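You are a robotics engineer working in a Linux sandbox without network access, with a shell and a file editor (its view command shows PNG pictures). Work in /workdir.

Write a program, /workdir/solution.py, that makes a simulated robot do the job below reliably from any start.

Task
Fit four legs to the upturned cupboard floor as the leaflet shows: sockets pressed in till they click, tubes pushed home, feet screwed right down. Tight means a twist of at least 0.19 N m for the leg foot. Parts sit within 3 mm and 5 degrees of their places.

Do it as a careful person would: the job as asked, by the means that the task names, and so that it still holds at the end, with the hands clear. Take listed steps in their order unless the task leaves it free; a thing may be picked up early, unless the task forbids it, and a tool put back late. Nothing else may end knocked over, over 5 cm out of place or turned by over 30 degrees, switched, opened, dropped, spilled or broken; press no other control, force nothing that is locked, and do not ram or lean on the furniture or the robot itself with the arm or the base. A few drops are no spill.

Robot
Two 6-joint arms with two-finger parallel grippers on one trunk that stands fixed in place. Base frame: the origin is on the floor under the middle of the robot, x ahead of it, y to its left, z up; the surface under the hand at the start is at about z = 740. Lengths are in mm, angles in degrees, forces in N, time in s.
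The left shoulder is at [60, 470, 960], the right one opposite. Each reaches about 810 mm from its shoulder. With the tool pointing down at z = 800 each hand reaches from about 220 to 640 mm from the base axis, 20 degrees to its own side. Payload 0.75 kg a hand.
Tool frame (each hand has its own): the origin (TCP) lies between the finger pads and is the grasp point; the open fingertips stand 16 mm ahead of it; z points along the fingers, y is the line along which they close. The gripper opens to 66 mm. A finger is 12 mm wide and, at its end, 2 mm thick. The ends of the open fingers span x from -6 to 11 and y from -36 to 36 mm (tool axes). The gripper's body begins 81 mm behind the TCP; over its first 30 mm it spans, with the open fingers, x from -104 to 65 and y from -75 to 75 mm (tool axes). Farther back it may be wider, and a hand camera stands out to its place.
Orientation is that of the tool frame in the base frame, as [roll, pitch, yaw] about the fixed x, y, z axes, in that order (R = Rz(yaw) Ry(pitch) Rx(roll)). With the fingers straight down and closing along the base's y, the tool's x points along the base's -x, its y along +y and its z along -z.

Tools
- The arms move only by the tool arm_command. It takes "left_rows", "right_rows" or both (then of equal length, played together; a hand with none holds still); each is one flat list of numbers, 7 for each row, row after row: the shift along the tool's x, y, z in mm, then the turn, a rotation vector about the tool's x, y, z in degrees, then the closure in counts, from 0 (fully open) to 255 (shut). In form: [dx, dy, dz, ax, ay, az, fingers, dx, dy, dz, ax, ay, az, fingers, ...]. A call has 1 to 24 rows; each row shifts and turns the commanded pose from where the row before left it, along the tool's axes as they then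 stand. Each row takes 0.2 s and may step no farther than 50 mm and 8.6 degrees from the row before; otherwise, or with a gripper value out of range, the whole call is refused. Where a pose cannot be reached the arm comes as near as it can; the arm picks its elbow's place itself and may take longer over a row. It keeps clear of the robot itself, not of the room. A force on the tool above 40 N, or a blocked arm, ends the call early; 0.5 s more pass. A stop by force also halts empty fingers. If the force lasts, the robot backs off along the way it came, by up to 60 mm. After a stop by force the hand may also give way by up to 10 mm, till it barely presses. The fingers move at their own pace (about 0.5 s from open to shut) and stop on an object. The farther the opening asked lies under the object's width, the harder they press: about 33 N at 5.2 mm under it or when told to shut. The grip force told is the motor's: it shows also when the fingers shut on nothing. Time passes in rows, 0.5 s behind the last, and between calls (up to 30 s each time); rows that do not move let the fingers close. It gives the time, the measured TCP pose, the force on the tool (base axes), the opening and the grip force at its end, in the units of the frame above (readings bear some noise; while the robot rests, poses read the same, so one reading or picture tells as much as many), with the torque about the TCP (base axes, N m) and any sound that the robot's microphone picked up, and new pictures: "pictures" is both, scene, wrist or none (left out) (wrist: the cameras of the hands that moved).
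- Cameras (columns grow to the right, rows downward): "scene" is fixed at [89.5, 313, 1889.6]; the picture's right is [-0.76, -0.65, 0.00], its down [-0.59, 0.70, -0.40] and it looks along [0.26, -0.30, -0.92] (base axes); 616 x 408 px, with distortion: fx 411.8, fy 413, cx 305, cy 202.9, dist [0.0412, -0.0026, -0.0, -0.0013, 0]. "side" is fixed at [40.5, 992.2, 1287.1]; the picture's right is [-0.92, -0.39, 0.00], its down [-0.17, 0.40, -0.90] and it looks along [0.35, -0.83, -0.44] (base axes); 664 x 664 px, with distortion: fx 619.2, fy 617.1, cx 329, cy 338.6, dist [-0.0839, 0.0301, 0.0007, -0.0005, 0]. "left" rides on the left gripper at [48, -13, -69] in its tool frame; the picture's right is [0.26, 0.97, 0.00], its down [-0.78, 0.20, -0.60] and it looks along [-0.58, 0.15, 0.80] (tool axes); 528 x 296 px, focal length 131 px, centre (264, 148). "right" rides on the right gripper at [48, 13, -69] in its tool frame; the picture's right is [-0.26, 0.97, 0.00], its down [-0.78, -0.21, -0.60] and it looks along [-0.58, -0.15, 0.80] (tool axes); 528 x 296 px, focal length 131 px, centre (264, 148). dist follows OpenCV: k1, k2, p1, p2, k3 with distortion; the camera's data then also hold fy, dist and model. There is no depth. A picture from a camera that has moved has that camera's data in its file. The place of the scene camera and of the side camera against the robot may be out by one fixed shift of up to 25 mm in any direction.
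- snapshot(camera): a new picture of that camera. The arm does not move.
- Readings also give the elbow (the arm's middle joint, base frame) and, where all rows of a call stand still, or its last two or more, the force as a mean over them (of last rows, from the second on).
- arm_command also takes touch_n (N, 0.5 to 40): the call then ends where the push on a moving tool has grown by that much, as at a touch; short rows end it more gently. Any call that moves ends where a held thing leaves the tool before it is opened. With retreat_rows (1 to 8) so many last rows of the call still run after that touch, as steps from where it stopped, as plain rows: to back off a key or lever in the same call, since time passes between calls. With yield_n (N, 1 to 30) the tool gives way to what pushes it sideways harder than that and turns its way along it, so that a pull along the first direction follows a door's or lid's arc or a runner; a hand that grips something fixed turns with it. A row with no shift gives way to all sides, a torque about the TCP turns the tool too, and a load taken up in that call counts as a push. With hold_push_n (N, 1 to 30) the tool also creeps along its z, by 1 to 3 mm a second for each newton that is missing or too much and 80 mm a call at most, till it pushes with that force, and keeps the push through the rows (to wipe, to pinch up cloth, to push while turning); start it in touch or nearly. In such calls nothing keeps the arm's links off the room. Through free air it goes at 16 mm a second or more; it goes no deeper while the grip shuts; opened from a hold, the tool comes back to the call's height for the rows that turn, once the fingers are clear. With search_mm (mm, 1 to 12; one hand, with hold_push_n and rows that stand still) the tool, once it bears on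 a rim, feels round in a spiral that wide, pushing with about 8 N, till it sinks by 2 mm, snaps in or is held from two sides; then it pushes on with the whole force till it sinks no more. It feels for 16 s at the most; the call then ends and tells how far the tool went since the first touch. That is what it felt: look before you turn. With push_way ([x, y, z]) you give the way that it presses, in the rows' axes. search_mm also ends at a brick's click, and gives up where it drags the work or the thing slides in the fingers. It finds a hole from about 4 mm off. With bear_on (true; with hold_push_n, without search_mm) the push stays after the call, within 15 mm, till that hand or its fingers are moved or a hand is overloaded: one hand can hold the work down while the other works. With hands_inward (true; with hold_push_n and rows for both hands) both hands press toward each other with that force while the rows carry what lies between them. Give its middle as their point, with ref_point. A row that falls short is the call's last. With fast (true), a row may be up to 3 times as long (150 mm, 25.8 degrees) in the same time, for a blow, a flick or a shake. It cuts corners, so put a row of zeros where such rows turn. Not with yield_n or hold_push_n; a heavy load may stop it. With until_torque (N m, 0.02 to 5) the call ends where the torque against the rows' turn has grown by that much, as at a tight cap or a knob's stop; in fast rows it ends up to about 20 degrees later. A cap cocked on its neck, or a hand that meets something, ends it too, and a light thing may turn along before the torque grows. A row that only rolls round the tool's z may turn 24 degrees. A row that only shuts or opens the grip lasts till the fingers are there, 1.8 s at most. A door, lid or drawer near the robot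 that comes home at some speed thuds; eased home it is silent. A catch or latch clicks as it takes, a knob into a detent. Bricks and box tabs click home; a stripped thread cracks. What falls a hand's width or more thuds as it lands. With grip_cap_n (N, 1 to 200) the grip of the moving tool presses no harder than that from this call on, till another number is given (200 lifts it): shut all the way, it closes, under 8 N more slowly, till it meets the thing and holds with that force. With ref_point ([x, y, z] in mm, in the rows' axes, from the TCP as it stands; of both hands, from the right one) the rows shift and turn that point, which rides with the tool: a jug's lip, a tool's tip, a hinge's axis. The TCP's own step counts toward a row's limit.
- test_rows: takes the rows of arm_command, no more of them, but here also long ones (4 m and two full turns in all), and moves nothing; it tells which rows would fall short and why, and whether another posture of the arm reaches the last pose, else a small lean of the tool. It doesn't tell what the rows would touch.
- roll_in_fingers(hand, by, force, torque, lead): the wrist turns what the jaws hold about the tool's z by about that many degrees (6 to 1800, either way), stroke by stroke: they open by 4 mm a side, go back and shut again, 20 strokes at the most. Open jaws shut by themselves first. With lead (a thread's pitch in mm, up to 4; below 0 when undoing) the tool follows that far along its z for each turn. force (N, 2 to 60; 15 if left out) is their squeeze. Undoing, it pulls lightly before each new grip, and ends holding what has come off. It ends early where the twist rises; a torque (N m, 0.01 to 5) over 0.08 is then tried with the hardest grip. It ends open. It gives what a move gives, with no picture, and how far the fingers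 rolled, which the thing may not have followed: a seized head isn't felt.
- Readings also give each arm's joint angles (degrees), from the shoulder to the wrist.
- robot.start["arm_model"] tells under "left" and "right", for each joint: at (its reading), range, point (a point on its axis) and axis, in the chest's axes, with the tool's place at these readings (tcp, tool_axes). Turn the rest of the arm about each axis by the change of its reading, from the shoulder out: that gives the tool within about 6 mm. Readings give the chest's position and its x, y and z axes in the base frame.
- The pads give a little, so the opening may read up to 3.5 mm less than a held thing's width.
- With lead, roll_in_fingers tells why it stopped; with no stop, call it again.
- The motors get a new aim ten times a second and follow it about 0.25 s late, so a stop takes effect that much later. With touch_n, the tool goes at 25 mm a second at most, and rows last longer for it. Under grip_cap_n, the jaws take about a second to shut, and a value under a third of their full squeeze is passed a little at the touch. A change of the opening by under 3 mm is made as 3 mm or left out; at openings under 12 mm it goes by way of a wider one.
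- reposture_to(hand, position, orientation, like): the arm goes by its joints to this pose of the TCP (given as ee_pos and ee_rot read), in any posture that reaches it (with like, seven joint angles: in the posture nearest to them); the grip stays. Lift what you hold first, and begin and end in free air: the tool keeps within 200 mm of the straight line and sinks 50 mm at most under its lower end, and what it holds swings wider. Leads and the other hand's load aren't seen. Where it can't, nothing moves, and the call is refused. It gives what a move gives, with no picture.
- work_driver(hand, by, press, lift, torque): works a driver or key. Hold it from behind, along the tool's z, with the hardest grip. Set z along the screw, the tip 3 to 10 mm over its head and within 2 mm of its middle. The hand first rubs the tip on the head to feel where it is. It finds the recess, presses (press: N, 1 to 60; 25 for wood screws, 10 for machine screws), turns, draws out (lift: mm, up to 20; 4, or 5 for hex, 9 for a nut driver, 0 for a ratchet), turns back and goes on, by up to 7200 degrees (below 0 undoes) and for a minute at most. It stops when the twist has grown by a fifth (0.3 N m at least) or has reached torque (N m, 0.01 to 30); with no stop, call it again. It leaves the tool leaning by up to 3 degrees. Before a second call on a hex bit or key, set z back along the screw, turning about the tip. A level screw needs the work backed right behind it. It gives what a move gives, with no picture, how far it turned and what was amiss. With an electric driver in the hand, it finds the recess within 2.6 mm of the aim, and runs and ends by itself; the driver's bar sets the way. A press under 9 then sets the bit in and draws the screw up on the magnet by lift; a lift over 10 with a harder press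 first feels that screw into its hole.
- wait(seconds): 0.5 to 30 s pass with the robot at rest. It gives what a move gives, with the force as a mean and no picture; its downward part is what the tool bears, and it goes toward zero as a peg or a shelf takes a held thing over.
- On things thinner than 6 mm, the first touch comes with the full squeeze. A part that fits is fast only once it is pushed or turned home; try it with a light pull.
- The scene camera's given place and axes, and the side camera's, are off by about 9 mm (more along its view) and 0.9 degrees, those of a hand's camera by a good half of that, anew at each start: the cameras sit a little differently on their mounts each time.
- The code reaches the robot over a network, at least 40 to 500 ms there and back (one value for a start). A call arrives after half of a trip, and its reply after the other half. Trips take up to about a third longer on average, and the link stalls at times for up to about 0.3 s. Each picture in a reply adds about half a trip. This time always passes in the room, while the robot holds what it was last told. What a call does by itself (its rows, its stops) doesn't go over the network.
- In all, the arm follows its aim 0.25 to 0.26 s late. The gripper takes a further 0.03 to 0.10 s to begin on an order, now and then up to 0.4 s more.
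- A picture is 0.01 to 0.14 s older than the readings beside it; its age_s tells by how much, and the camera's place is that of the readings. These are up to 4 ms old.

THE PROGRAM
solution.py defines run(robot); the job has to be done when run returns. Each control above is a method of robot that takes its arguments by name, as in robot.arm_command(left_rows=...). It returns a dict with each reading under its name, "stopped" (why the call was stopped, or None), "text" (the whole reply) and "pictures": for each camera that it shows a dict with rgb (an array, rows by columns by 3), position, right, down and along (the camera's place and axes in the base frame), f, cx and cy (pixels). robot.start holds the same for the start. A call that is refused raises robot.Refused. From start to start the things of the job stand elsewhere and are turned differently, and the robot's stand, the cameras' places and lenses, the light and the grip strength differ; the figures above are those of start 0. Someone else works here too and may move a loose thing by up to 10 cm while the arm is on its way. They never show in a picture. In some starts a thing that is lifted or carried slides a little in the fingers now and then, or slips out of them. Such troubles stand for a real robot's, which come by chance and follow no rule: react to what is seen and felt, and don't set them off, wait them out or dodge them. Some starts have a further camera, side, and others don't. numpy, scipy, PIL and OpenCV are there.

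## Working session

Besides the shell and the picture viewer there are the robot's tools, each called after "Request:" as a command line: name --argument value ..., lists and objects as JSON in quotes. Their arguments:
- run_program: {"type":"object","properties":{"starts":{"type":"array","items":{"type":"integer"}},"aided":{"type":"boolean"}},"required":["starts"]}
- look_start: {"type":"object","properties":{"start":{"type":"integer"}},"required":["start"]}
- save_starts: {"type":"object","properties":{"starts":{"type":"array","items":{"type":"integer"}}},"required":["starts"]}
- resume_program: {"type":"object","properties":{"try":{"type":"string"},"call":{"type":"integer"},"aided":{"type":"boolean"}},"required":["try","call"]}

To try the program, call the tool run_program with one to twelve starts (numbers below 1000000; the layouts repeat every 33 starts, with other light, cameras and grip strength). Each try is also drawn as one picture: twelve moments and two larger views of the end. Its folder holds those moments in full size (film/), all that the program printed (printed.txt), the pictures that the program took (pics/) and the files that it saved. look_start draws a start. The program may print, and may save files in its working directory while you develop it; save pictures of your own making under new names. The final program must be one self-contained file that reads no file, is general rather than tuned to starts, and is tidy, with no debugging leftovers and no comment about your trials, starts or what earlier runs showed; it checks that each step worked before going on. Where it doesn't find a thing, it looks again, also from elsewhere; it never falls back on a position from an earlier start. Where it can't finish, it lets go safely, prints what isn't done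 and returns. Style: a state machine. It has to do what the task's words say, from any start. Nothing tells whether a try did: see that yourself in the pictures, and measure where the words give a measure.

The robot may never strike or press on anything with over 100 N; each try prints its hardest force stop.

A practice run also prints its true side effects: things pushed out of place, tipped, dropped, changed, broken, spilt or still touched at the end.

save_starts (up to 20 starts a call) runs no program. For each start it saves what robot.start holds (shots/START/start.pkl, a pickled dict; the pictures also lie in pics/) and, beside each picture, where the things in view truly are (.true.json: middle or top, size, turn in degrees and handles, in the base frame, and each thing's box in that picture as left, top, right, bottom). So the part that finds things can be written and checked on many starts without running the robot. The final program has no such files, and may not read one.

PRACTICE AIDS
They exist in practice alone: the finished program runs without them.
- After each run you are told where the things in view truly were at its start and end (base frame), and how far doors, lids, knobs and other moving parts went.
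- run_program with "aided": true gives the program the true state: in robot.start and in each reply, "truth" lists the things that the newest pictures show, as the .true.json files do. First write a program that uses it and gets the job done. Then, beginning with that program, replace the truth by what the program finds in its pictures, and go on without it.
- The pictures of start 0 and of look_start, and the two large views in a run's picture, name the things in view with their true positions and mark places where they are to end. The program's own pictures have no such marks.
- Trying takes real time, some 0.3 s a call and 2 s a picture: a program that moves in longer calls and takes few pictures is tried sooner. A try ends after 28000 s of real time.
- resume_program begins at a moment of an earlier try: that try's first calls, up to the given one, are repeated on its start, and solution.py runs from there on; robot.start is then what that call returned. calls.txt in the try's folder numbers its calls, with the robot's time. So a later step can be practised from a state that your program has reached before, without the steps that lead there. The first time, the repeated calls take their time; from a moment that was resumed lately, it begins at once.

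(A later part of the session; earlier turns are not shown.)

```bash
cd /workdir && cat src/j_job.py && cat src/z_debug.py
```

```text
# ---------------------------------------------------------------------------------------------
# The state machine
# ---------------------------------------------------------------------------------------------

MOST_STEPS = 260
MOST_TROUBLES = 24


class State(enum.Enum):
    PREPARE = enum.auto()
    SURVEY = enum.auto()
    CHOOSE = enum.auto()
    SLIDE = enum.auto()
    PICK = enum.auto()
    SET_DOWN = enum.auto()
    FIT = enum.auto()
    SCREW = enum.auto()
    RECOVER = enum.auto()
    FINISH = enum.auto()
    DONE = enum.auto()


class Job:
    """Each state is a method that does one step and gives the next state."""

    def __init__(self, robot):
        self.robot = robot
        self.arms = [Arm(robot, "left"), Arm(robot, "right")]
        self.world = self.skills = self.planner = self.home = None
        self.grasp = self.hole = self.target = self.panel_goal = None
        self.troubles, self.steps, self.surveys = [], 0, 0

    def run(self, state=State.PREPARE):
        while state is not State.DONE:
            state = self.step(state)

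    def step(self, state):
        self.steps += 1
        if self.steps > MOST_STEPS or len(self.troubles) > MOST_TROUBLES:
            state = State.FINISH
        try:
            return getattr(self, state.name.lower())()
        except (Trouble, self.robot.Refused) as trouble:
            self.troubles.append(trouble)
            return State.RECOVER

    def take_over(self, arm):
        """Parks the arm that worked last, if the other one is to work now."""
        if arm is not self.arm:
            park(self.arm, self.planner)
            self.arm = arm

    def prepare(self):
        """Finds the panel, calibrates both arms on it and maps the table."""
        for arm in self.arms:
            arm.anchor()
            park(arm)
        picture = self.robot.snapshot(camera="scene")["pictures"]["scene"]
        scene = View(picture, camera_pose(picture))
        fit = find_panel(scene)
        if fit.share < 0.5:
            raise Trouble("the panel is not in sight")
        panel, spread = levelled(fit.frame), (25, 25, 2)
        for arm in self.arms:
            shots = calibration_shots(arm, panel)
            park(arm)
            arm.calibration, panel, agreeing = calibrate(arm.calibration, shots, panel, spread)
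            if agreeing < 6:
                raise Trouble(f"the {arm.side} arm's pictures of the panel do not agree")
            spread = (2, 2, 0.3)
        scene.camera = panel @ inverse(fit.frame) @ scene.camera
        self.home, self.world = panel, map_table(scene, panel)
        self.world.loose = find_parts([scene], self.world, panel[:3, 3], 750.0)
        self.skills = Skills(self.world)
        self.planner = self.skills.planner
        return State.SURVEY

    def survey(self):
        """Looks over the whole table with both hands."""
        views = []
        for arm in sorted(self.arms, key=lambda a: a is not self.arm):
            self.take_over(arm)
            views += self.skills.sweep(arm, self.surveys)
        self.surveys += 1
        self.world.loose = find_parts(views, self.world, self.world.panel[:3, 3], 750.0)
        return State.CHOOSE

    def places(self, panel):
        """The holes that are next in turn, each with an arm that reaches it on a panel in this pose."""
        tasks = self.world.tasks()
        return [(hole, arm) for kind, hole in tasks for arm in self.arms
                if kind == tasks[0][0] and workable(self.world, panel, hole, kind, arm)]

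    def choose(self):
        """Decides on the next step."""
        world, tasks = self.world, self.world.tasks()
        if not tasks:
            self.panel_goal = self.home
            return State.SLIDE if np.linalg.norm((world.panel - self.home)[:3, 3]) > 28 else State.FINISH
        kind, places = tasks[0][0], self.places(world.panel)
        for hole, arm in places:
            if kind in world.legs[hole]:
                self.take_over(arm)
                self.hole = hole
                return State.SCREW
        holes = {hole for k, hole in tasks if k == kind}
        if holes != {hole for hole, _ in places}:
            self.panel_goal = best_panel_pose(world, self.home, tasks, self.arms)
            then = {hole for hole, _ in self.places(self.panel_goal)}
            if then == holes or (then and not places):
                return State.SLIDE
        if not places:
            raise Trouble("the panel cannot be brought within reach")
        parts = [upright_if_nearly(part) for part in world.loose if part.kind == kind]
        if not parts:
            raise Trouble(f"no loose {kind} is in sight")
        workers = [arm for arm in self.arms if any(arm is worker for _, worker in places)]
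        direct = [(grasp.cost + np.linalg.norm(part.centre - world.hole(hole)) / 200, grasp, hole)
                  for part in parts for grasp in self.planner.grasps(part, workers, [0])
                  for hole, arm in places if arm is grasp.arm]
        if direct:
            _, self.grasp, self.hole = min(direct, key=lambda option: option[0])
            self.target = None
            return State.PICK
        parts.sort(key=lambda part: min(distance_from(arm, part.centre) for arm in self.arms))
        return self.move_part(self.planner.bringing(parts, workers, self.arms), f"no {kind} can be reached")

    def move_part(self, plan, complaint):
        if plan is None:
            raise Trouble(complaint)
        self.grasp, self.target = plan
        return State.PICK

    def slide(self):
        """Clears the panel's way, part by part, and then slides the panel."""
        world, goal = self.world, self.panel_goal
        swept = [footprint(pose(goal[:3, :3], place)) for place in np.linspace(world.panel[:3, 3], goal[:3, 3], 6)]
        for part in world.loose:
            low = part.points() * (1, 1, 0) + UP * (TABLE_Z + 5)
            if min(box.distance(low).min() for box in swept[1:]) < 9:
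                plan = self.planner.clearing(part, self.arms, on_panel=False, keep_clear=swept)
                return self.move_part(plan, f"a {part.kind} is in the panel's way")
        self.skills.locate_panel(self.arm)
        pushes = [push for arm in self.arms if (push := self.planner.pushing(arm, goal))]
        if not pushes:
            raise Trouble("no posture for sliding the panel")
        push = min(pushes, key=lambda option: option.cost + (option.arm is not self.arm))
        self.take_over(push.arm)
        self.skills.slide_panel(push)
        return State.CHOOSE

    def pick(self):
        self.take_over(self.grasp.arm)
        if not self.skills.pick(self.grasp):
            return State.SURVEY if self.world.missing() else State.CHOOSE
        return State.FIT if self.target is None else State.SET_DOWN

    def set_down(self):
        self.skills.set_down(self.arm, self.target, self.grasp.opening)
        return State.CHOOSE

    def fit(self):
        skill = {"socket": self.skills.fit_socket, "tube": self.skills.fit_tube, "foot": self.skills.start_foot}
        skill[self.arm.held.kind](self.arm, self.hole)
        return State.CHOOSE

    def screw(self):
        self.skills.screw_down(self.arm, self.hole)
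        return State.CHOOSE

    def recover(self):
        """Backs the hand off, finds the panel and the parts again, and puts down what the hand holds."""
        if self.world is None:
            return State.PREPARE
        arm, world, place = self.arm, self.world, self.arm.tool[:3, 3]
        self.skills.get_clear(arm)
        self.skills.locate_panel(arm)
        if arm.held:
            held = replace(self.grasp, part=arm.load, tool=arm.tool)
            plan = self.planner.staging([held], [arm]) or self.planner.staging([held], [arm], tilt=LYING[arm.held.kind])
            if plan is None:
                raise Trouble(f"there is no place for the {arm.held.kind}")
            self.target = plan[1]
            return State.SET_DOWN
        if world.missing() and self.grasp and self.target is None and self.grasp.part.kind not in world.legs[self.hole]:
            self.skills.see_seat(arm, self.hole, self.grasp.part.kind)
        if not any(map(world.on_seat, world.loose)):
            self.skills.look_around(arm, place)
        return State.SURVEY if world.missing() else State.CHOOSE

    def finish(self):
        """Lets go, parks the arms and tells what is not done."""
        for arm in self.arms if self.world else ():
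            with contextlib.suppress(Trouble, self.robot.Refused):
                if arm.held:
                    self.skills.lower_until_it_rests(arm, self.world.floor(arm.load.centre))
                    self.skills.let_go(arm, FULL_OPENING)
            with contextlib.suppress(Trouble, self.robot.Refused):
                park(arm, self.planner)
        tasks = self.world.tasks() if self.world else [(kind, hole) for kind in KINDS for hole in range(len(HOLES))]
        if tasks:
            print("Not done:", ", ".join(f"{kind} of leg {hole + 1}" for kind, hole in tasks))
            print("Last trouble:", self.troubles[-1] if self.troubles else "too many steps")
        return State.DONE


def run(robot):
    Job(robot).run()


# ======================= development hooks (never part of the final file) =======================
import copy, inspect, os, pickle, time, traceback
np.set_printoptions(precision=1, suppress=True, linewidth=220, floatmode='fixed')
class DEV:
    calls = 0; t = 0; log = None; looks = []; job = None; truth = None; stop = None; cpu = 0; halt_on_trouble = False; most = 99
def note(*a):
    print(*a, file=DEV.log, flush=True)
def _things(r):
    T = r.get('truth')
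    return None if not T else T if isinstance(T, list) else T['things']
def _fmt(t): return '%s(%.0f,%.0f,%.1f t%d y%.0f)' % (t['name'].split()[-1][:4], *t['centre'][:2], np.mean(t['foot_top_z']) if t['tilt'] < 2 else t['centre'][2], t['tilt'], t['yaw'])
def _p(p): return '%s(%.1f,%.1f,%.1f t%.1f)' % (p.kind[:4], *p.centre, p.tilt)
class Spy:
    def __init__(s, robot): s._r = robot; s.start = robot.start; s.Refused = robot.Refused
    def __getattr__(s, name):
        f = getattr(s._r, name)
        def g(**k):
            r = f(**k); DEV.calls += 1; DEV.t = r.get('time', DEV.t); DEV.truth = _things(r) or DEV.truth; return r
        return g
_read = Arm.read
def _dbg_read(self, r):
    _read(self, r)
    if not hasattr(self, 'aim') or DEV.log is None: return
    names = [f.function for f in inspect.stack(0)[1:9]]
    names = [n for n in names if n not in ('send', 'follow', 'step', 'run', '_dbg_step', 'wrapped', '_dbg_look', '<genexpr>', '<listcomp>', 'picture')][:2]
    T = self.tool
    note('%4d %6.1f %s %-26s P %6.1f %6.1f %5.1f z %5.1f %5.1f q6 %4.0f F %5.1f %5.1f %5.1f M %5.2f e %s g %.1f' % (DEV.calls, DEV.t, self.side[0], '<'.join(names)[:26], *T[:3, 3], *np.degrees(T[:2, 2]), self.q[5], *self.force, r[self.side + '_moment'][2], self.aim - self.q, self.opening), r.get('heard', ''), r.get('stopped') or '')
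    if r.get('pictures') and _things(r):
        note('       TRUE', ' '.join(_fmt(t) for t in _things(r) if 'panel' in t['name'] or np.linalg.norm((np.array(t['centre']) - T[:3, 3] - 30 * T[:3, 2])[:2]) < 60))
Arm.read = _dbg_read
_look = Arm.look
def _dbg_look(self):
    v = _look(self); w = DEV.job.world
    DEV.looks.append(dict(call=DEV.calls, side=self.side, q=self.q.copy(), opening=self.opening, held=self.held and (self.held.kind, self.held.frame), truth=DEV.truth,
        cal=self.calibration.values.copy(), panel=w.panel.copy(), loose=[(p.kind, p.frame) for p in w.loose], legs=copy.deepcopy(w.legs), tag=inspect.stack(0)[1].function))
    return v
Arm.look = _dbg_look
def _wrap(owner, name, show):
    f = getattr(owner, name) if owner else globals()[name]
    def wrapped(*a, **k):
        t0 = time.process_time(); r = f(*a, **k); note('       %s %.1fs' % (name, time.process_time() - t0), show(r, *a)); return r
    setattr(owner, name, wrapped) if owner else globals().__setitem__(name, wrapped)
_wrap(None, 'find_parts', lambda r, *a: ' '.join(_p(p) for p in r))
_wrap(None, 'calibrate', lambda r, *a: (r[0].values, r[1][:3, 3], round(yaw_of(r[1]), 2), r[2]))
_wrap(Skills, 'see_panel', lambda r, s, *a: None if r is None else (r[:3, 3], to_rotvec(r[:3, :3])))
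_wrap(Skills, 'see_load', lambda r, s, arm, v: (arm.held.centre, np.degrees(arm.held.axis[:2]), _p(arm.load), 'share %.2f' % DEV.fit.share))
_wrap(Skills, 'stroke', lambda r, s, arm, *a: ('%.2f' % r, DEV.truth and arm.look() and ''))
_wrap(Skills, 'see_foot', lambda r, *a: (_p(r[0]), round(r[1], 1)))
_ap = align_part
def align_part(*a, **k):
    DEV.fit = f = _ap(*a, **k)
    if inspect.stack(0)[1].function in ('pick',): note('       align_part', _p(Part(a[1].kind, f.frame)), f.found, '%.2f' % f.share)
    return f
def _state_of(job):
    import io
    class P(pickle.Pickler):
        def persistent_id(s, o): return 'robot' if isinstance(o, Spy) else o.__name__ if isinstance(o, type) and o.__name__ in globals() and o.__module__ == Job.__module__ else None
    b = io.BytesIO(); P(b).dump(job); return b.getvalue()
def _job_from(data, robot):
    import io
    class U(pickle.Unpickler):
        def persistent_load(s, i): return robot if i == 'robot' else globals()[i]
    return U(io.BytesIO(data)).load()
_step = Job.step
def _dbg_step(self, state):
    if state.name == 'RECOVER' and len(self.troubles) > DEV.most: return State.DONE
    DEV.states.append((DEV.calls, state.name, _state_of(self))); n = len(self.troubles)
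    g = self.grasp
    note('=== %s call %d t %.0f' % (state.name, DEV.calls, DEV.t), ('%s %s pitch %d open %d -> %s' % (g.arm.side, _p(g.part), g.pitch, g.opening, _p(self.target) if self.target else 'hole %s' % self.hole)) if state.name == 'PICK' else (self.panel_goal[:2, 3], self.world.panel[:2, 3]) if state.name == 'SLIDE' else '')
    nxt = _step(self, state)
    if len(self.troubles) > n:
        note('!!! TROUBLE', self.troubles[-1]); print('t%d #%d %s: %s' % (DEV.t, DEV.calls, state.name, str(self.troubles[-1])[:90]))
        if DEV.halt_on_trouble: return State.DONE
    if DEV.stop and DEV.stop(self, nxt): return State.DONE
    return nxt
Job.step = _dbg_step
def dev_run(robot, body=None):
    DEV.log = open('log.txt', 'w'); DEV.states = []; robot = Spy(robot); state = State.PREPARE
    try:
        if robot.start['time'] > 0:
            src, call = RESUME[:2]
            for c, name, data in pickle.load(open('/workdir/runs/%s/dev.pkl' % src, 'rb'))['states']:
                if c == call and name != 'START' and (len(RESUME) < 3 or name == RESUME[2]): job, state = _job_from(data, robot), State[name]
            DEV.calls = call; DEV.t = robot.start['time']
        else: job = Job(robot)
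        DEV.job = job; DEV.states.append((DEV.calls, 'START', _state_of(job)))
        body(job, state) if body else job.run(state)
        print('end t%d calls %d legs %s' % (DEV.t, DEV.calls, [len(l) for l in job.world.legs] if job.world else None))
    except Exception:
        note(traceback.format_exc()); print(traceback.format_exc()[-500:])
    finally:
        pickle.dump(dict(states=DEV.states, looks=DEV.looks), open('dev.pkl', 'wb'))
def run(robot): dev_run(robot)
```

```bash
cd /workdir && cat src/a_geometry.py src/b_kinematics.py src/c_view.py
```

```text
"""Fits four legs (socket, tube, foot) to an upturned cupboard floor with two soft arms.

The scene camera maps the table, the hand cameras calibrate the arms on the panel and guide
every grasp and insertion, and a state machine works through the steps of the leaflet.
Lengths are in mm, angles in degrees, forces in N; poses are 4 x 4 matrices in the base frame.
"""
import collections
import contextlib
import enum
import functools
import itertools
from dataclasses import dataclass, field, replace

import cv2
import numpy as np
from scipy.ndimage import map_coordinates
from scipy.optimize import least_squares
from scipy.spatial.transform import Rotation

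# ---------------------------------------------------------------------------------------------
# Sizes of the things
# ---------------------------------------------------------------------------------------------

TABLE_Z = 740.0
BOARD_Z = 758.0
LIP_Z = 776.0
RACK_Z = 756.0

# The panel's frame has its origin in the middle of the board's top, with the lip towards -y.
BOARD_HALF = np.array([130.0, 200.0])
LIP_WIDTH = 22.0
HOLE_RADIUS = 7.0
HOLES = np.array([[-85.0, 145.0], [-85.0, -145.0], [85.0, 145.0], [85.0, -145.0]])

# Each part is a stack of cylinders (radius, from, to) along its axis, from its middle.
SHAPES = {
    "socket": np.array([[7.0, -20.5, -7.5], [29.0, -7.5, -2.5], [20.0, -2.5, 20.5]]),
    "tube": np.array([[15.0, -60.0, -37.0], [17.0, -37.0, 60.0]]),
    "foot": np.array([[21.5, -20.5, 10.5], [28.0, 10.5, 20.5]]),
}
KINDS = ("socket", "tube", "foot")
FITTED_Z = {"socket": 765.5, "tube": 823.0, "foot": 878.0}

UP = np.array([0.0, 0.0, 1.0])


# ---------------------------------------------------------------------------------------------
# Geometry
# ---------------------------------------------------------------------------------------------

def unit(v):
    v = np.asarray(v, float)
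    return v / (np.linalg.norm(v, axis=-1, keepdims=True) + 1e-12)


def heading(angle):
    return np.array([np.cos(np.radians(angle)), np.sin(np.radians(angle)), 0.0])


def rot_z(angle):
    c, s = np.cos(np.radians(angle)), np.sin(np.radians(angle))
    return np.array([[c, -s, 0.0], [s, c, 0.0], [0.0, 0.0, 1.0]])


def rot_y(angle):
    c, s = np.cos(np.radians(angle)), np.sin(np.radians(angle))
    return np.array([[c, 0.0, s], [0.0, 1.0, 0.0], [-s, 0.0, c]])


def from_rotvec(vector):
    return cv2.Rodrigues(np.radians(np.asarray(vector, float)))[0]


def to_rotvec(rotation):
    return Rotation.from_matrix(rotation).as_rotvec(degrees=True)


def angle_between(a, b):
    return np.degrees(np.arccos(np.clip(unit(a) @ unit(b), -1, 1)))


def turn_onto(a, b):
    """The least rotation that takes direction a to direction b."""
    normal = np.cross(a, b)
    if np.linalg.norm(normal) < 1e-9:
        normal = np.cross(a, [1.0, 0.1, 0.0])
    return from_rotvec(unit(normal) * angle_between(a, b))


def pose(rotation=None, position=(0, 0, 0)):
    matrix = np.eye(4)
    if rotation is not None:
        matrix[:3, :3] = rotation
    matrix[:3, 3] = position
    return matrix


def inverse(frame):
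    return pose(frame[:3, :3].T, -frame[:3, :3].T @ frame[:3, 3])


def transform(frame, points):
    return np.asarray(points, float) @ frame[:3, :3].T + frame[:3, 3]


def shifted(frame, offset):
    return pose(frame[:3, :3], frame[:3, 3] + offset)


def about(pivot, rotation, offset=0.0):
    """The motion that turns about a pivot and then shifts."""
    return pose(rotation, pivot - rotation @ pivot + offset)


def yaw_of(frame):
    return np.degrees(np.arctan2(frame[1, 0], frame[0, 0]))


def flat_pose(x, y, z, yaw):
    return pose(rot_z(yaw), (x, y, z))


def box_corners(low, high):
    return np.array(list(itertools.product(*zip(low, high))), float)


# ---------------------------------------------------------------------------------------------
# Arm kinematics and the shape of the hand
# ---------------------------------------------------------------------------------------------

UPPER_ARM, FOREARM, WRIST_TO_TCP = 305.85, 300.0, 199.72
ELBOW_OFFSET = 11.27
FULL_OPENING = 66.0
FINGERTIP_Z = 15.5


def forward(shoulder, q):
    """The tool's pose at these joint angles."""
    plane = rot_z(q[0])
    forearm = plane @ rot_y(q[1] + q[2])
    tool = forearm @ rot_z(q[3]) @ rot_y(q[4]) @ rot_z(q[5])
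    elbow = shoulder + plane @ rot_y(q[1] + ELBOW_OFFSET)[:, 2] * UPPER_ARM
    return pose(tool, elbow + forearm[:, 2] * FOREARM + tool[:, 2] * WRIST_TO_TCP)


def backward(shoulder, tool):
    """The joint angles for a tool pose, elbow up; a pose out of reach gives a straight arm."""
    wrist = tool[:3, 3] - tool[:3, 2] * WRIST_TO_TCP - shoulder
    swing = np.degrees(np.arctan2(wrist[1], wrist[0]))
    cosine = (wrist @ wrist - UPPER_ARM ** 2 - FOREARM ** 2) / (2 * UPPER_ARM * FOREARM)
    bend = np.arccos(np.clip(cosine, -1, 1))
    lift = np.degrees(np.arctan2(np.hypot(wrist[0], wrist[1]), wrist[2])
                      - np.arctan2(FOREARM * np.sin(bend), UPPER_ARM + FOREARM * np.cos(bend)))
    bend = np.degrees(bend)
    rest = (rot_z(swing) @ rot_y(lift + bend)).T @ tool[:3, :3]
    hand = np.degrees([np.arctan2(rest[1, 2], rest[0, 2]), np.arccos(np.clip(rest[2, 2], -1, 1)),
                       np.arctan2(rest[2, 1], -rest[2, 0])])
    return np.array([swing, lift - ELBOW_OFFSET, bend + ELBOW_OFFSET, *hand])


def joint_torques(shoulder, q, force):
    """The joint torques (N m) with which the tool exerts a force."""
    here = forward(shoulder, q)[:3, 3]
    moved = np.array([forward(shoulder, q + step)[:3, 3] for step in np.eye(6) * 0.01])
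    return (moved - here) @ force / np.radians(0.01) / 1000


def tool_down(azimuth, lean=0.0):
    """Fingers down, tips leaning towards the azimuth, the camera on the other side."""
    return rot_z(azimuth) @ rot_y(180.0 - lean)


def finger_corners(opening, side, margin=0.0):
    """The corners of one finger in the tool's frame."""
    inner = opening / 2 - margin
    corners = []
    for z, x_low, x_high, thickness in ((FINGERTIP_Z + margin, -5, 6, 3), (-62, -27, 29, 27)):
        for x in (x_low - margin, x_high + margin):
            corners += [(x, side * y, z) for y in (inner, inner + thickness + 2 * margin)]
    return np.array(corners, float)


RAIL = box_corners((-40, -76, -110), (30, 76, -76))


# ---------------------------------------------------------------------------------------------
# Pictures
# ---------------------------------------------------------------------------------------------

RED, YELLOW = 0, 1


def camera_pose(picture):
    """The camera's pose as the robot gives it."""
    left, _, right = np.linalg.svd(np.array([picture[k] for k in ("right", "down", "along")], float).T)
    return pose(left @ right, picture["position"])


def yellowness(rgb, bright):
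    """A measure that is higher on the board than on the table, the floor or the table's orange rim."""
    warm, yellow = np.log(rgb[..., 0] / rgb[..., 1]), np.log(rgb[..., 1] / rgb[..., 2])
    orange = np.maximum(warm - np.median(warm[bright]) - 0.05, 0)
    background = np.percentile(yellow[bright & (orange == 0)], 85) - 0.16
    weight = np.minimum(orange / 0.25, 1) ** 2
    return (1 - weight) * (yellow - 1.5 * orange) + weight * background


class View:
    """A picture without distortion, with the pose of its camera and its colour cues."""

    def __init__(self, picture, camera):
        self.camera = camera
        self.focal = np.array([picture["f"], picture.get("fy", picture["f"])])
        self.centre = np.array([picture["cx"], picture["cy"]]) - 0.5
        rgb = np.asarray(picture["rgb"], np.float32)
        self.size = rgb.shape[:2]
        self.blocked = np.zeros(self.size, np.uint8)
        if picture.get("dist") is not None:
            matrix = np.array([[self.focal[0], 0, self.centre[0]], [0, self.focal[1], self.centre[1]], [0, 0, 1]])
            lens = np.array(picture["dist"], float)
            rgb = cv2.undistort(rgb, matrix, lens)
            self.blocked[cv2.undistort(np.ones(self.size, np.float32), matrix, lens) < 0.99] = 1
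        self.rgb = cv2.GaussianBlur(rgb, (0, 0), 0.6) + 4.0
        self.log = np.log(self.rgb + 4.0)
        red = self.rgb[..., 0] / np.percentile(self.rgb[..., 0], 85)
        self.channels = [red, 3.0 * yellowness(self.rgb, red > 0.7)]

    @property
    def eye(self):
        return self.camera[:3, 3]

    def local(self, points):
        return (np.asarray(points, float) - self.eye) @ self.camera[:3, :3]

    def project(self, points):
        """Pixels of points; those behind the camera fall far outside the picture."""
        local = self.local(points)
        pixels = local[..., :2] / np.maximum(local[..., 2:], 1.0) * self.focal + self.centre
        return np.where(local[..., 2:] > 1.0, pixels, -1e4)

    def rays(self, pixels):
        flat = (pixels - self.centre) / self.focal
        return np.concatenate([flat, np.ones_like(flat[..., :1])], -1) @ self.camera[:3, :3].T

    def sample(self, image, pixels, outside=np.nan):
        return map_coordinates(image, [pixels[..., 1], pixels[..., 0]], order=1, cval=outside, output=float)

    def cues(self, edges, pixels):
        """For each outline point, the values of its own channel at the pixels given for it."""
        values = np.zeros(pixels.shape[:-1])
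        for index, image in enumerate(self.channels):
            values[edges.channel == index] = self.sample(image, pixels[edges.channel == index])
        return values

    def paint(self, mask, corners, value=1):
        """Fills the outline of a convex solid, as far as it lies in front of the camera."""
        local = self.local(corners)
        front, back = local[local[:, 2] > 3.0], local[local[:, 2] <= 3.0]
        if not len(front):
            return mask
        if len(back):
            a, b = np.repeat(front, len(back), 0), np.tile(back, (len(front), 1))
            front = np.vstack([front, a + (b - a) * ((a[:, 2] - 3.0) / (a[:, 2] - b[:, 2]))[:, None]])
        pixels = front[:, :2] / front[:, 2:] * self.focal + self.centre
        cv2.fillConvexPoly(mask, cv2.convexHull(np.round(pixels * 8).astype(np.int32)), value, cv2.LINE_8, 3)
        return mask

    def mask(self, solids, grow=0):
        """Where the solids are in the picture, grown by some pixels."""
        mask = np.zeros(self.size, np.uint8)
        for corners in solids:
            self.paint(mask, corners)
        return cv2.dilate(mask, np.ones((2 * grow + 1,) * 2, np.uint8)) if grow else mask

    def block_hand(self, tool, opening, margin):
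        solids = [finger_corners(opening, side, margin) for side in (-1, 1)] + [RAIL]
        self.blocked |= self.mask([transform(tool, corners) for corners in solids], grow=1)

    def from_above(self, image, grid):
        """An image laid over a grid of points; nan where the camera does not see them."""
        pixels = self.project(grid)
        seen = self.sample(self.blocked, pixels, 1.0) == 0
        return np.where(seen, self.sample(image, pixels), np.nan)


def level_grid(frame, x_range, y_range, step):
    """Points of a frame's xy plane; x runs along the first axis."""
    x, y = np.meshgrid(np.arange(*x_range, step), np.arange(*y_range, step), indexing="ij")
    return transform(frame, np.stack([x, y, np.zeros_like(x)], -1))


def best_match(layers, grid, template, angles, allowed=None):
    """Where and how turned a template (a function of x and y that gives weights) fits best."""
    step = np.linalg.norm(grid[1, 0] - grid[0, 0])
    offsets = level_grid(pose(), (-300, 300 + step / 2), (-300, 300 + step / 2), step)
    layers = [np.nan_to_num(layer).astype(np.float32) for layer in layers]
    best = (-np.inf, None, None)
    for angle in angles:
        local = offsets @ rot_z(angle)
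        score = sum(cv2.filter2D(layer, -1, weights.astype(np.float32), borderType=cv2.BORDER_CONSTANT)
                    for layer, weights in zip(layers, template(local[..., 0], local[..., 1])))
        if allowed is not None:
            score = np.where(allowed, score, -np.inf)
        index = np.unravel_index(np.argmax(score), score.shape)
        if score[index] > best[0]:
            best = (score[index], grid[index], angle)
    return best[0] * step ** 2, best[1], best[2]


# ---------------------------------------------------------------------------------------------
# Fitting models to the edges in pictures
# ---------------------------------------------------------------------------------------------

@dataclass
class Edges:
    """Points of a model's outline; across each normal the picture's channel should rise."""
    points: np.ndarray
    normals: np.ndarray
    channel: np.ndarray

    @staticmethod
    def along(view, points, tangents, uphill, channel, busy):
        """Keeps those of the points that are in plain sight; uphill is a direction in the picture."""
        pixels = view.project(points)
        direction = view.project(points + 0.1 * tangents) - pixels
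        normals = unit(np.stack([-direction[:, 1], direction[:, 0]], -1))
        normals *= np.sign(np.sum(normals * uphill, -1, keepdims=True))
        keep = (view.sample(busy, pixels, 1.0) == 0) & (np.abs(normals).sum(-1) > 0)
        return Edges(points[keep], normals[keep], np.full(keep.sum(), channel))

    @staticmethod
    def join(pieces):
        return Edges(*(np.concatenate(column) for column in
                       zip(*((e.points, e.normals, e.channel) for e in pieces))))

    def only(self, keep):
        return Edges(self.points[keep], self.normals[keep], self.channel[keep])


@dataclass
class Fit:
    """A fitted pose, the share of the outline that the pictures confirm, and its information."""
    frame: np.ndarray
    found: int
    share: float
    information: np.ndarray


def find_steps(view, edges, reach):
    """For each outline point the pixel of the clearest rise within reach, and whether there is one."""
    pixels = view.project(edges.points)
    offsets = np.arange(-reach - 1.5, reach + 1.51, 0.5)
    lines = pixels[:, None] + edges.normals[:, None] * offsets[None, :, None]
    values = view.cues(edges, lines)
    rise = np.nan_to_num(values[:, 4:] - values[:, :-4], nan=-1.0)
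    offsets = offsets[2:-2]
    peak = np.argmax(rise * (1 - 0.4 * (offsets / (reach + 1)) ** 2), axis=1)
    inner = np.clip(peak, 1, len(offsets) - 2)
    rows = np.arange(len(peak))
    before, top, after = (rise[rows, inner + k] for k in (-1, 0, 1))
    shift = offsets[inner] + np.clip(0.25 * (before - after) / np.minimum(before - 2 * top + after, -1e-6), -0.5, 0.5)
    return pixels + edges.normals * shift[:, None], (peak == inner) & (top > 0.06)


def align(views, outline, frame, pivot, spread, reaches, axes=np.eye(3)):
    """Moves a model until its outline lies on the pictures' edges.

    outline(view, frame) gives the model's Edges. The model may turn about the pivot and shift by
    about spread (degrees about, then mm along the axes).
    """
    scale = np.kron(np.eye(2), axes.T) / np.asarray(spread, float)[:, None]
    prior = scale.T @ scale
    twist = np.zeros(6)
    errors, expected, information = np.zeros(0), 0, np.zeros((6, 6))
    for reach in reaches:
        motion = about(pivot, from_rotvec(twist[:3]), twist[3:])
        slopes, errors, expected = [np.zeros((0, 6))], [np.zeros(0)], 0
        for view in views:
            edges = outline(view, motion @ frame)
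            if not len(edges.points):
                continue
            expected += len(edges.points)
            steps, found = find_steps(view, edges, reach)
            edges, steps = edges.only(found), steps[found]
            local = view.local(edges.points)
            across = edges.normals * view.focal / local[:, 2:]
            pull = np.c_[across, -np.sum(across * local[:, :2], 1) / local[:, 2]] @ view.camera[:3, :3].T
            slopes.append(np.c_[np.radians(np.cross(edges.points - pivot - twist[3:], pull)), pull])
            errors.append(np.sum((steps - view.project(edges.points)) * edges.normals, 1))
        slopes, errors = np.vstack(slopes), np.concatenate(errors)
        change = np.zeros(6)
        for width in np.array([0.6, 0.4, 0.25, 0.2, 0.2]) * max(reach, 2.5):
            weights = 1 / (1 + ((errors - slopes @ change) / width) ** 2)
            information = (slopes.T * weights) @ slopes
            change = np.linalg.solve(information + prior, (slopes.T * weights) @ errors - prior @ twist)
        twist = twist + change
        errors = errors - slopes @ change
    found = int(np.sum(np.abs(errors) < 1.0))
    return Fit(about(pivot, from_rotvec(twist[:3]), twist[3:]) @ frame, found, found / max(expected, 1), information)


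# ---------------------------------------------------------------------------------------------
# The panel
# ---------------------------------------------------------------------------------------------

def panel_edges(view, panel, busy):
    """The edges of the board, the lip and the holes, as this camera sees them."""
    eye = transform(inverse(panel), view.eye)
    low, top = TABLE_Z - BOARD_Z, LIP_Z - BOARD_Z
    (x, y), lip = BOARD_HALF, -BOARD_HALF[1] - LIP_WIDTH
    lines = [((-x, -y + 12), (-x, y - 3), low if eye[0] < -x else 0, (1, 0), YELLOW),
             ((x, -y + 12), (x, y - 3), low if eye[0] > x else 0, (-1, 0), YELLOW),
             ((-x + 3, y), (x - 3, y), low if eye[1] > y else 0, (0, -1), YELLOW),
             ((-x + 8, -y), (x - 8, -y), 0 if eye[1] > -y else top, (0, 1), RED),
             ((-x + 8, lip), (x - 8, lip), low if eye[1] < lip else top, (0, -1), RED)]
    curves = []
    for start, end, z, uphill, channel in lines:
        points = np.linspace((*start, z), (*end, z), int(np.linalg.norm(np.subtract(end, start)) / 4))
        curves.append((points, unit(points[1] - points[0]), np.array([*uphill, 0.0]), channel))
    ring = np.array([heading(a) for a in range(0, 360, 30)])
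    curves += [((*hole, 0) + HOLE_RADIUS * ring, np.cross(UP, ring), ring, RED) for hole in HOLES]
    pieces = []
    for points, tangents, uphill, channel in curves:
        world = transform(panel, points)
        uphill = view.project(transform(panel, points + 0.1 * uphill)) - view.project(world)
        pieces.append(Edges.along(view, world, tangents @ panel[:3, :3].T, uphill, channel, busy))
    return Edges.join(pieces)


def panel_support(view, panel, busy):
    """The share of the panel's edges that a view confirms, across the direction in which it is least."""
    edges = panel_edges(view, panel, busy)
    pixels = view.project(edges.points)
    inner, outer = (view.cues(edges, pixels + side * 2.5 * edges.normals) for side in (1, -1))
    found = inner - outer > 0.14
    slopes = [np.sum((view.project(edges.points + way) - pixels) * edges.normals, 1) for way in panel[:3, :2].T]
    across = np.argmax(np.abs(slopes), axis=0)
    return min(found[across == k].sum() / (np.sum(across == k) + 4) for k in (0, 1))


def panel_template(x, y):
    def within(margin):
        return (np.abs(x) < BOARD_HALF[0] + margin) & (np.abs(y) < BOARD_HALF[1] + margin)
    lip = (np.abs(x) < BOARD_HALF[0]) & (np.abs(y + BOARD_HALF[1] + LIP_WIDTH / 2) < LIP_WIDTH / 2)
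    return [1.0 * within(0) + 1.0 * (within(0) & ~within(-30)) - 2.0 * (within(32) & ~within(0)), 2.0 * lip]


def search_panel(view, guess, reach, turn):
    """Finds the panel roughly, by its yellow board and its blue lip, near a guessed pose."""
    grid = level_grid(guess, (-reach - 170, reach + 170), (-reach - 250, reach + 250), 5.0)
    red, green, blue = (view.from_above(view.log[..., k], grid) for k in range(3))
    if np.isfinite(red).sum() < 500:
        return guess
    bright = red > np.nanpercentile(red, 80) - 0.45
    yellow = green - blue
    split = np.mean(np.percentile(yellow[bright], [20, 90]))
    board = np.where(bright & (red - green < 0.35), np.clip((yellow - split) / 0.05, -1, 1), 0.0)
    lip = ~bright & (blue - red > np.median((blue - red)[bright]) + 0.35)
    allowed = np.linalg.norm(grid - guess[:3, 3], axis=-1) <= reach
    _, middle, angle = best_match([board, lip], grid, panel_template, np.arange(-turn, turn + 0.1, 3.0), allowed)
    return pose(guess[:3, :3] @ rot_z(angle), middle)


def align_panel(view, guess, doubt, tight=1.0):
    """Fits the panel in a hand camera's picture, trying start points up to doubt mm from the guess."""
    def outline(v, frame):
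        return panel_edges(v, frame, v.blocked)

    pivot = np.array([*view.eye[:2], BOARD_Z])
    spread = np.array([4, 4, 4, 15, 15, 10])
    steps = np.arange(-doubt, doubt + 1, 20)
    fits = [align([view], outline, shifted(guess, (x, y, 0)), pivot, spread * tight, (8, 6, 4, 3))
            for x in steps for y in steps]
    best = max(fits, key=lambda fit: fit.found * fit.share)
    return align([view], outline, best.frame, pivot, spread, (3, 2, 2))
```

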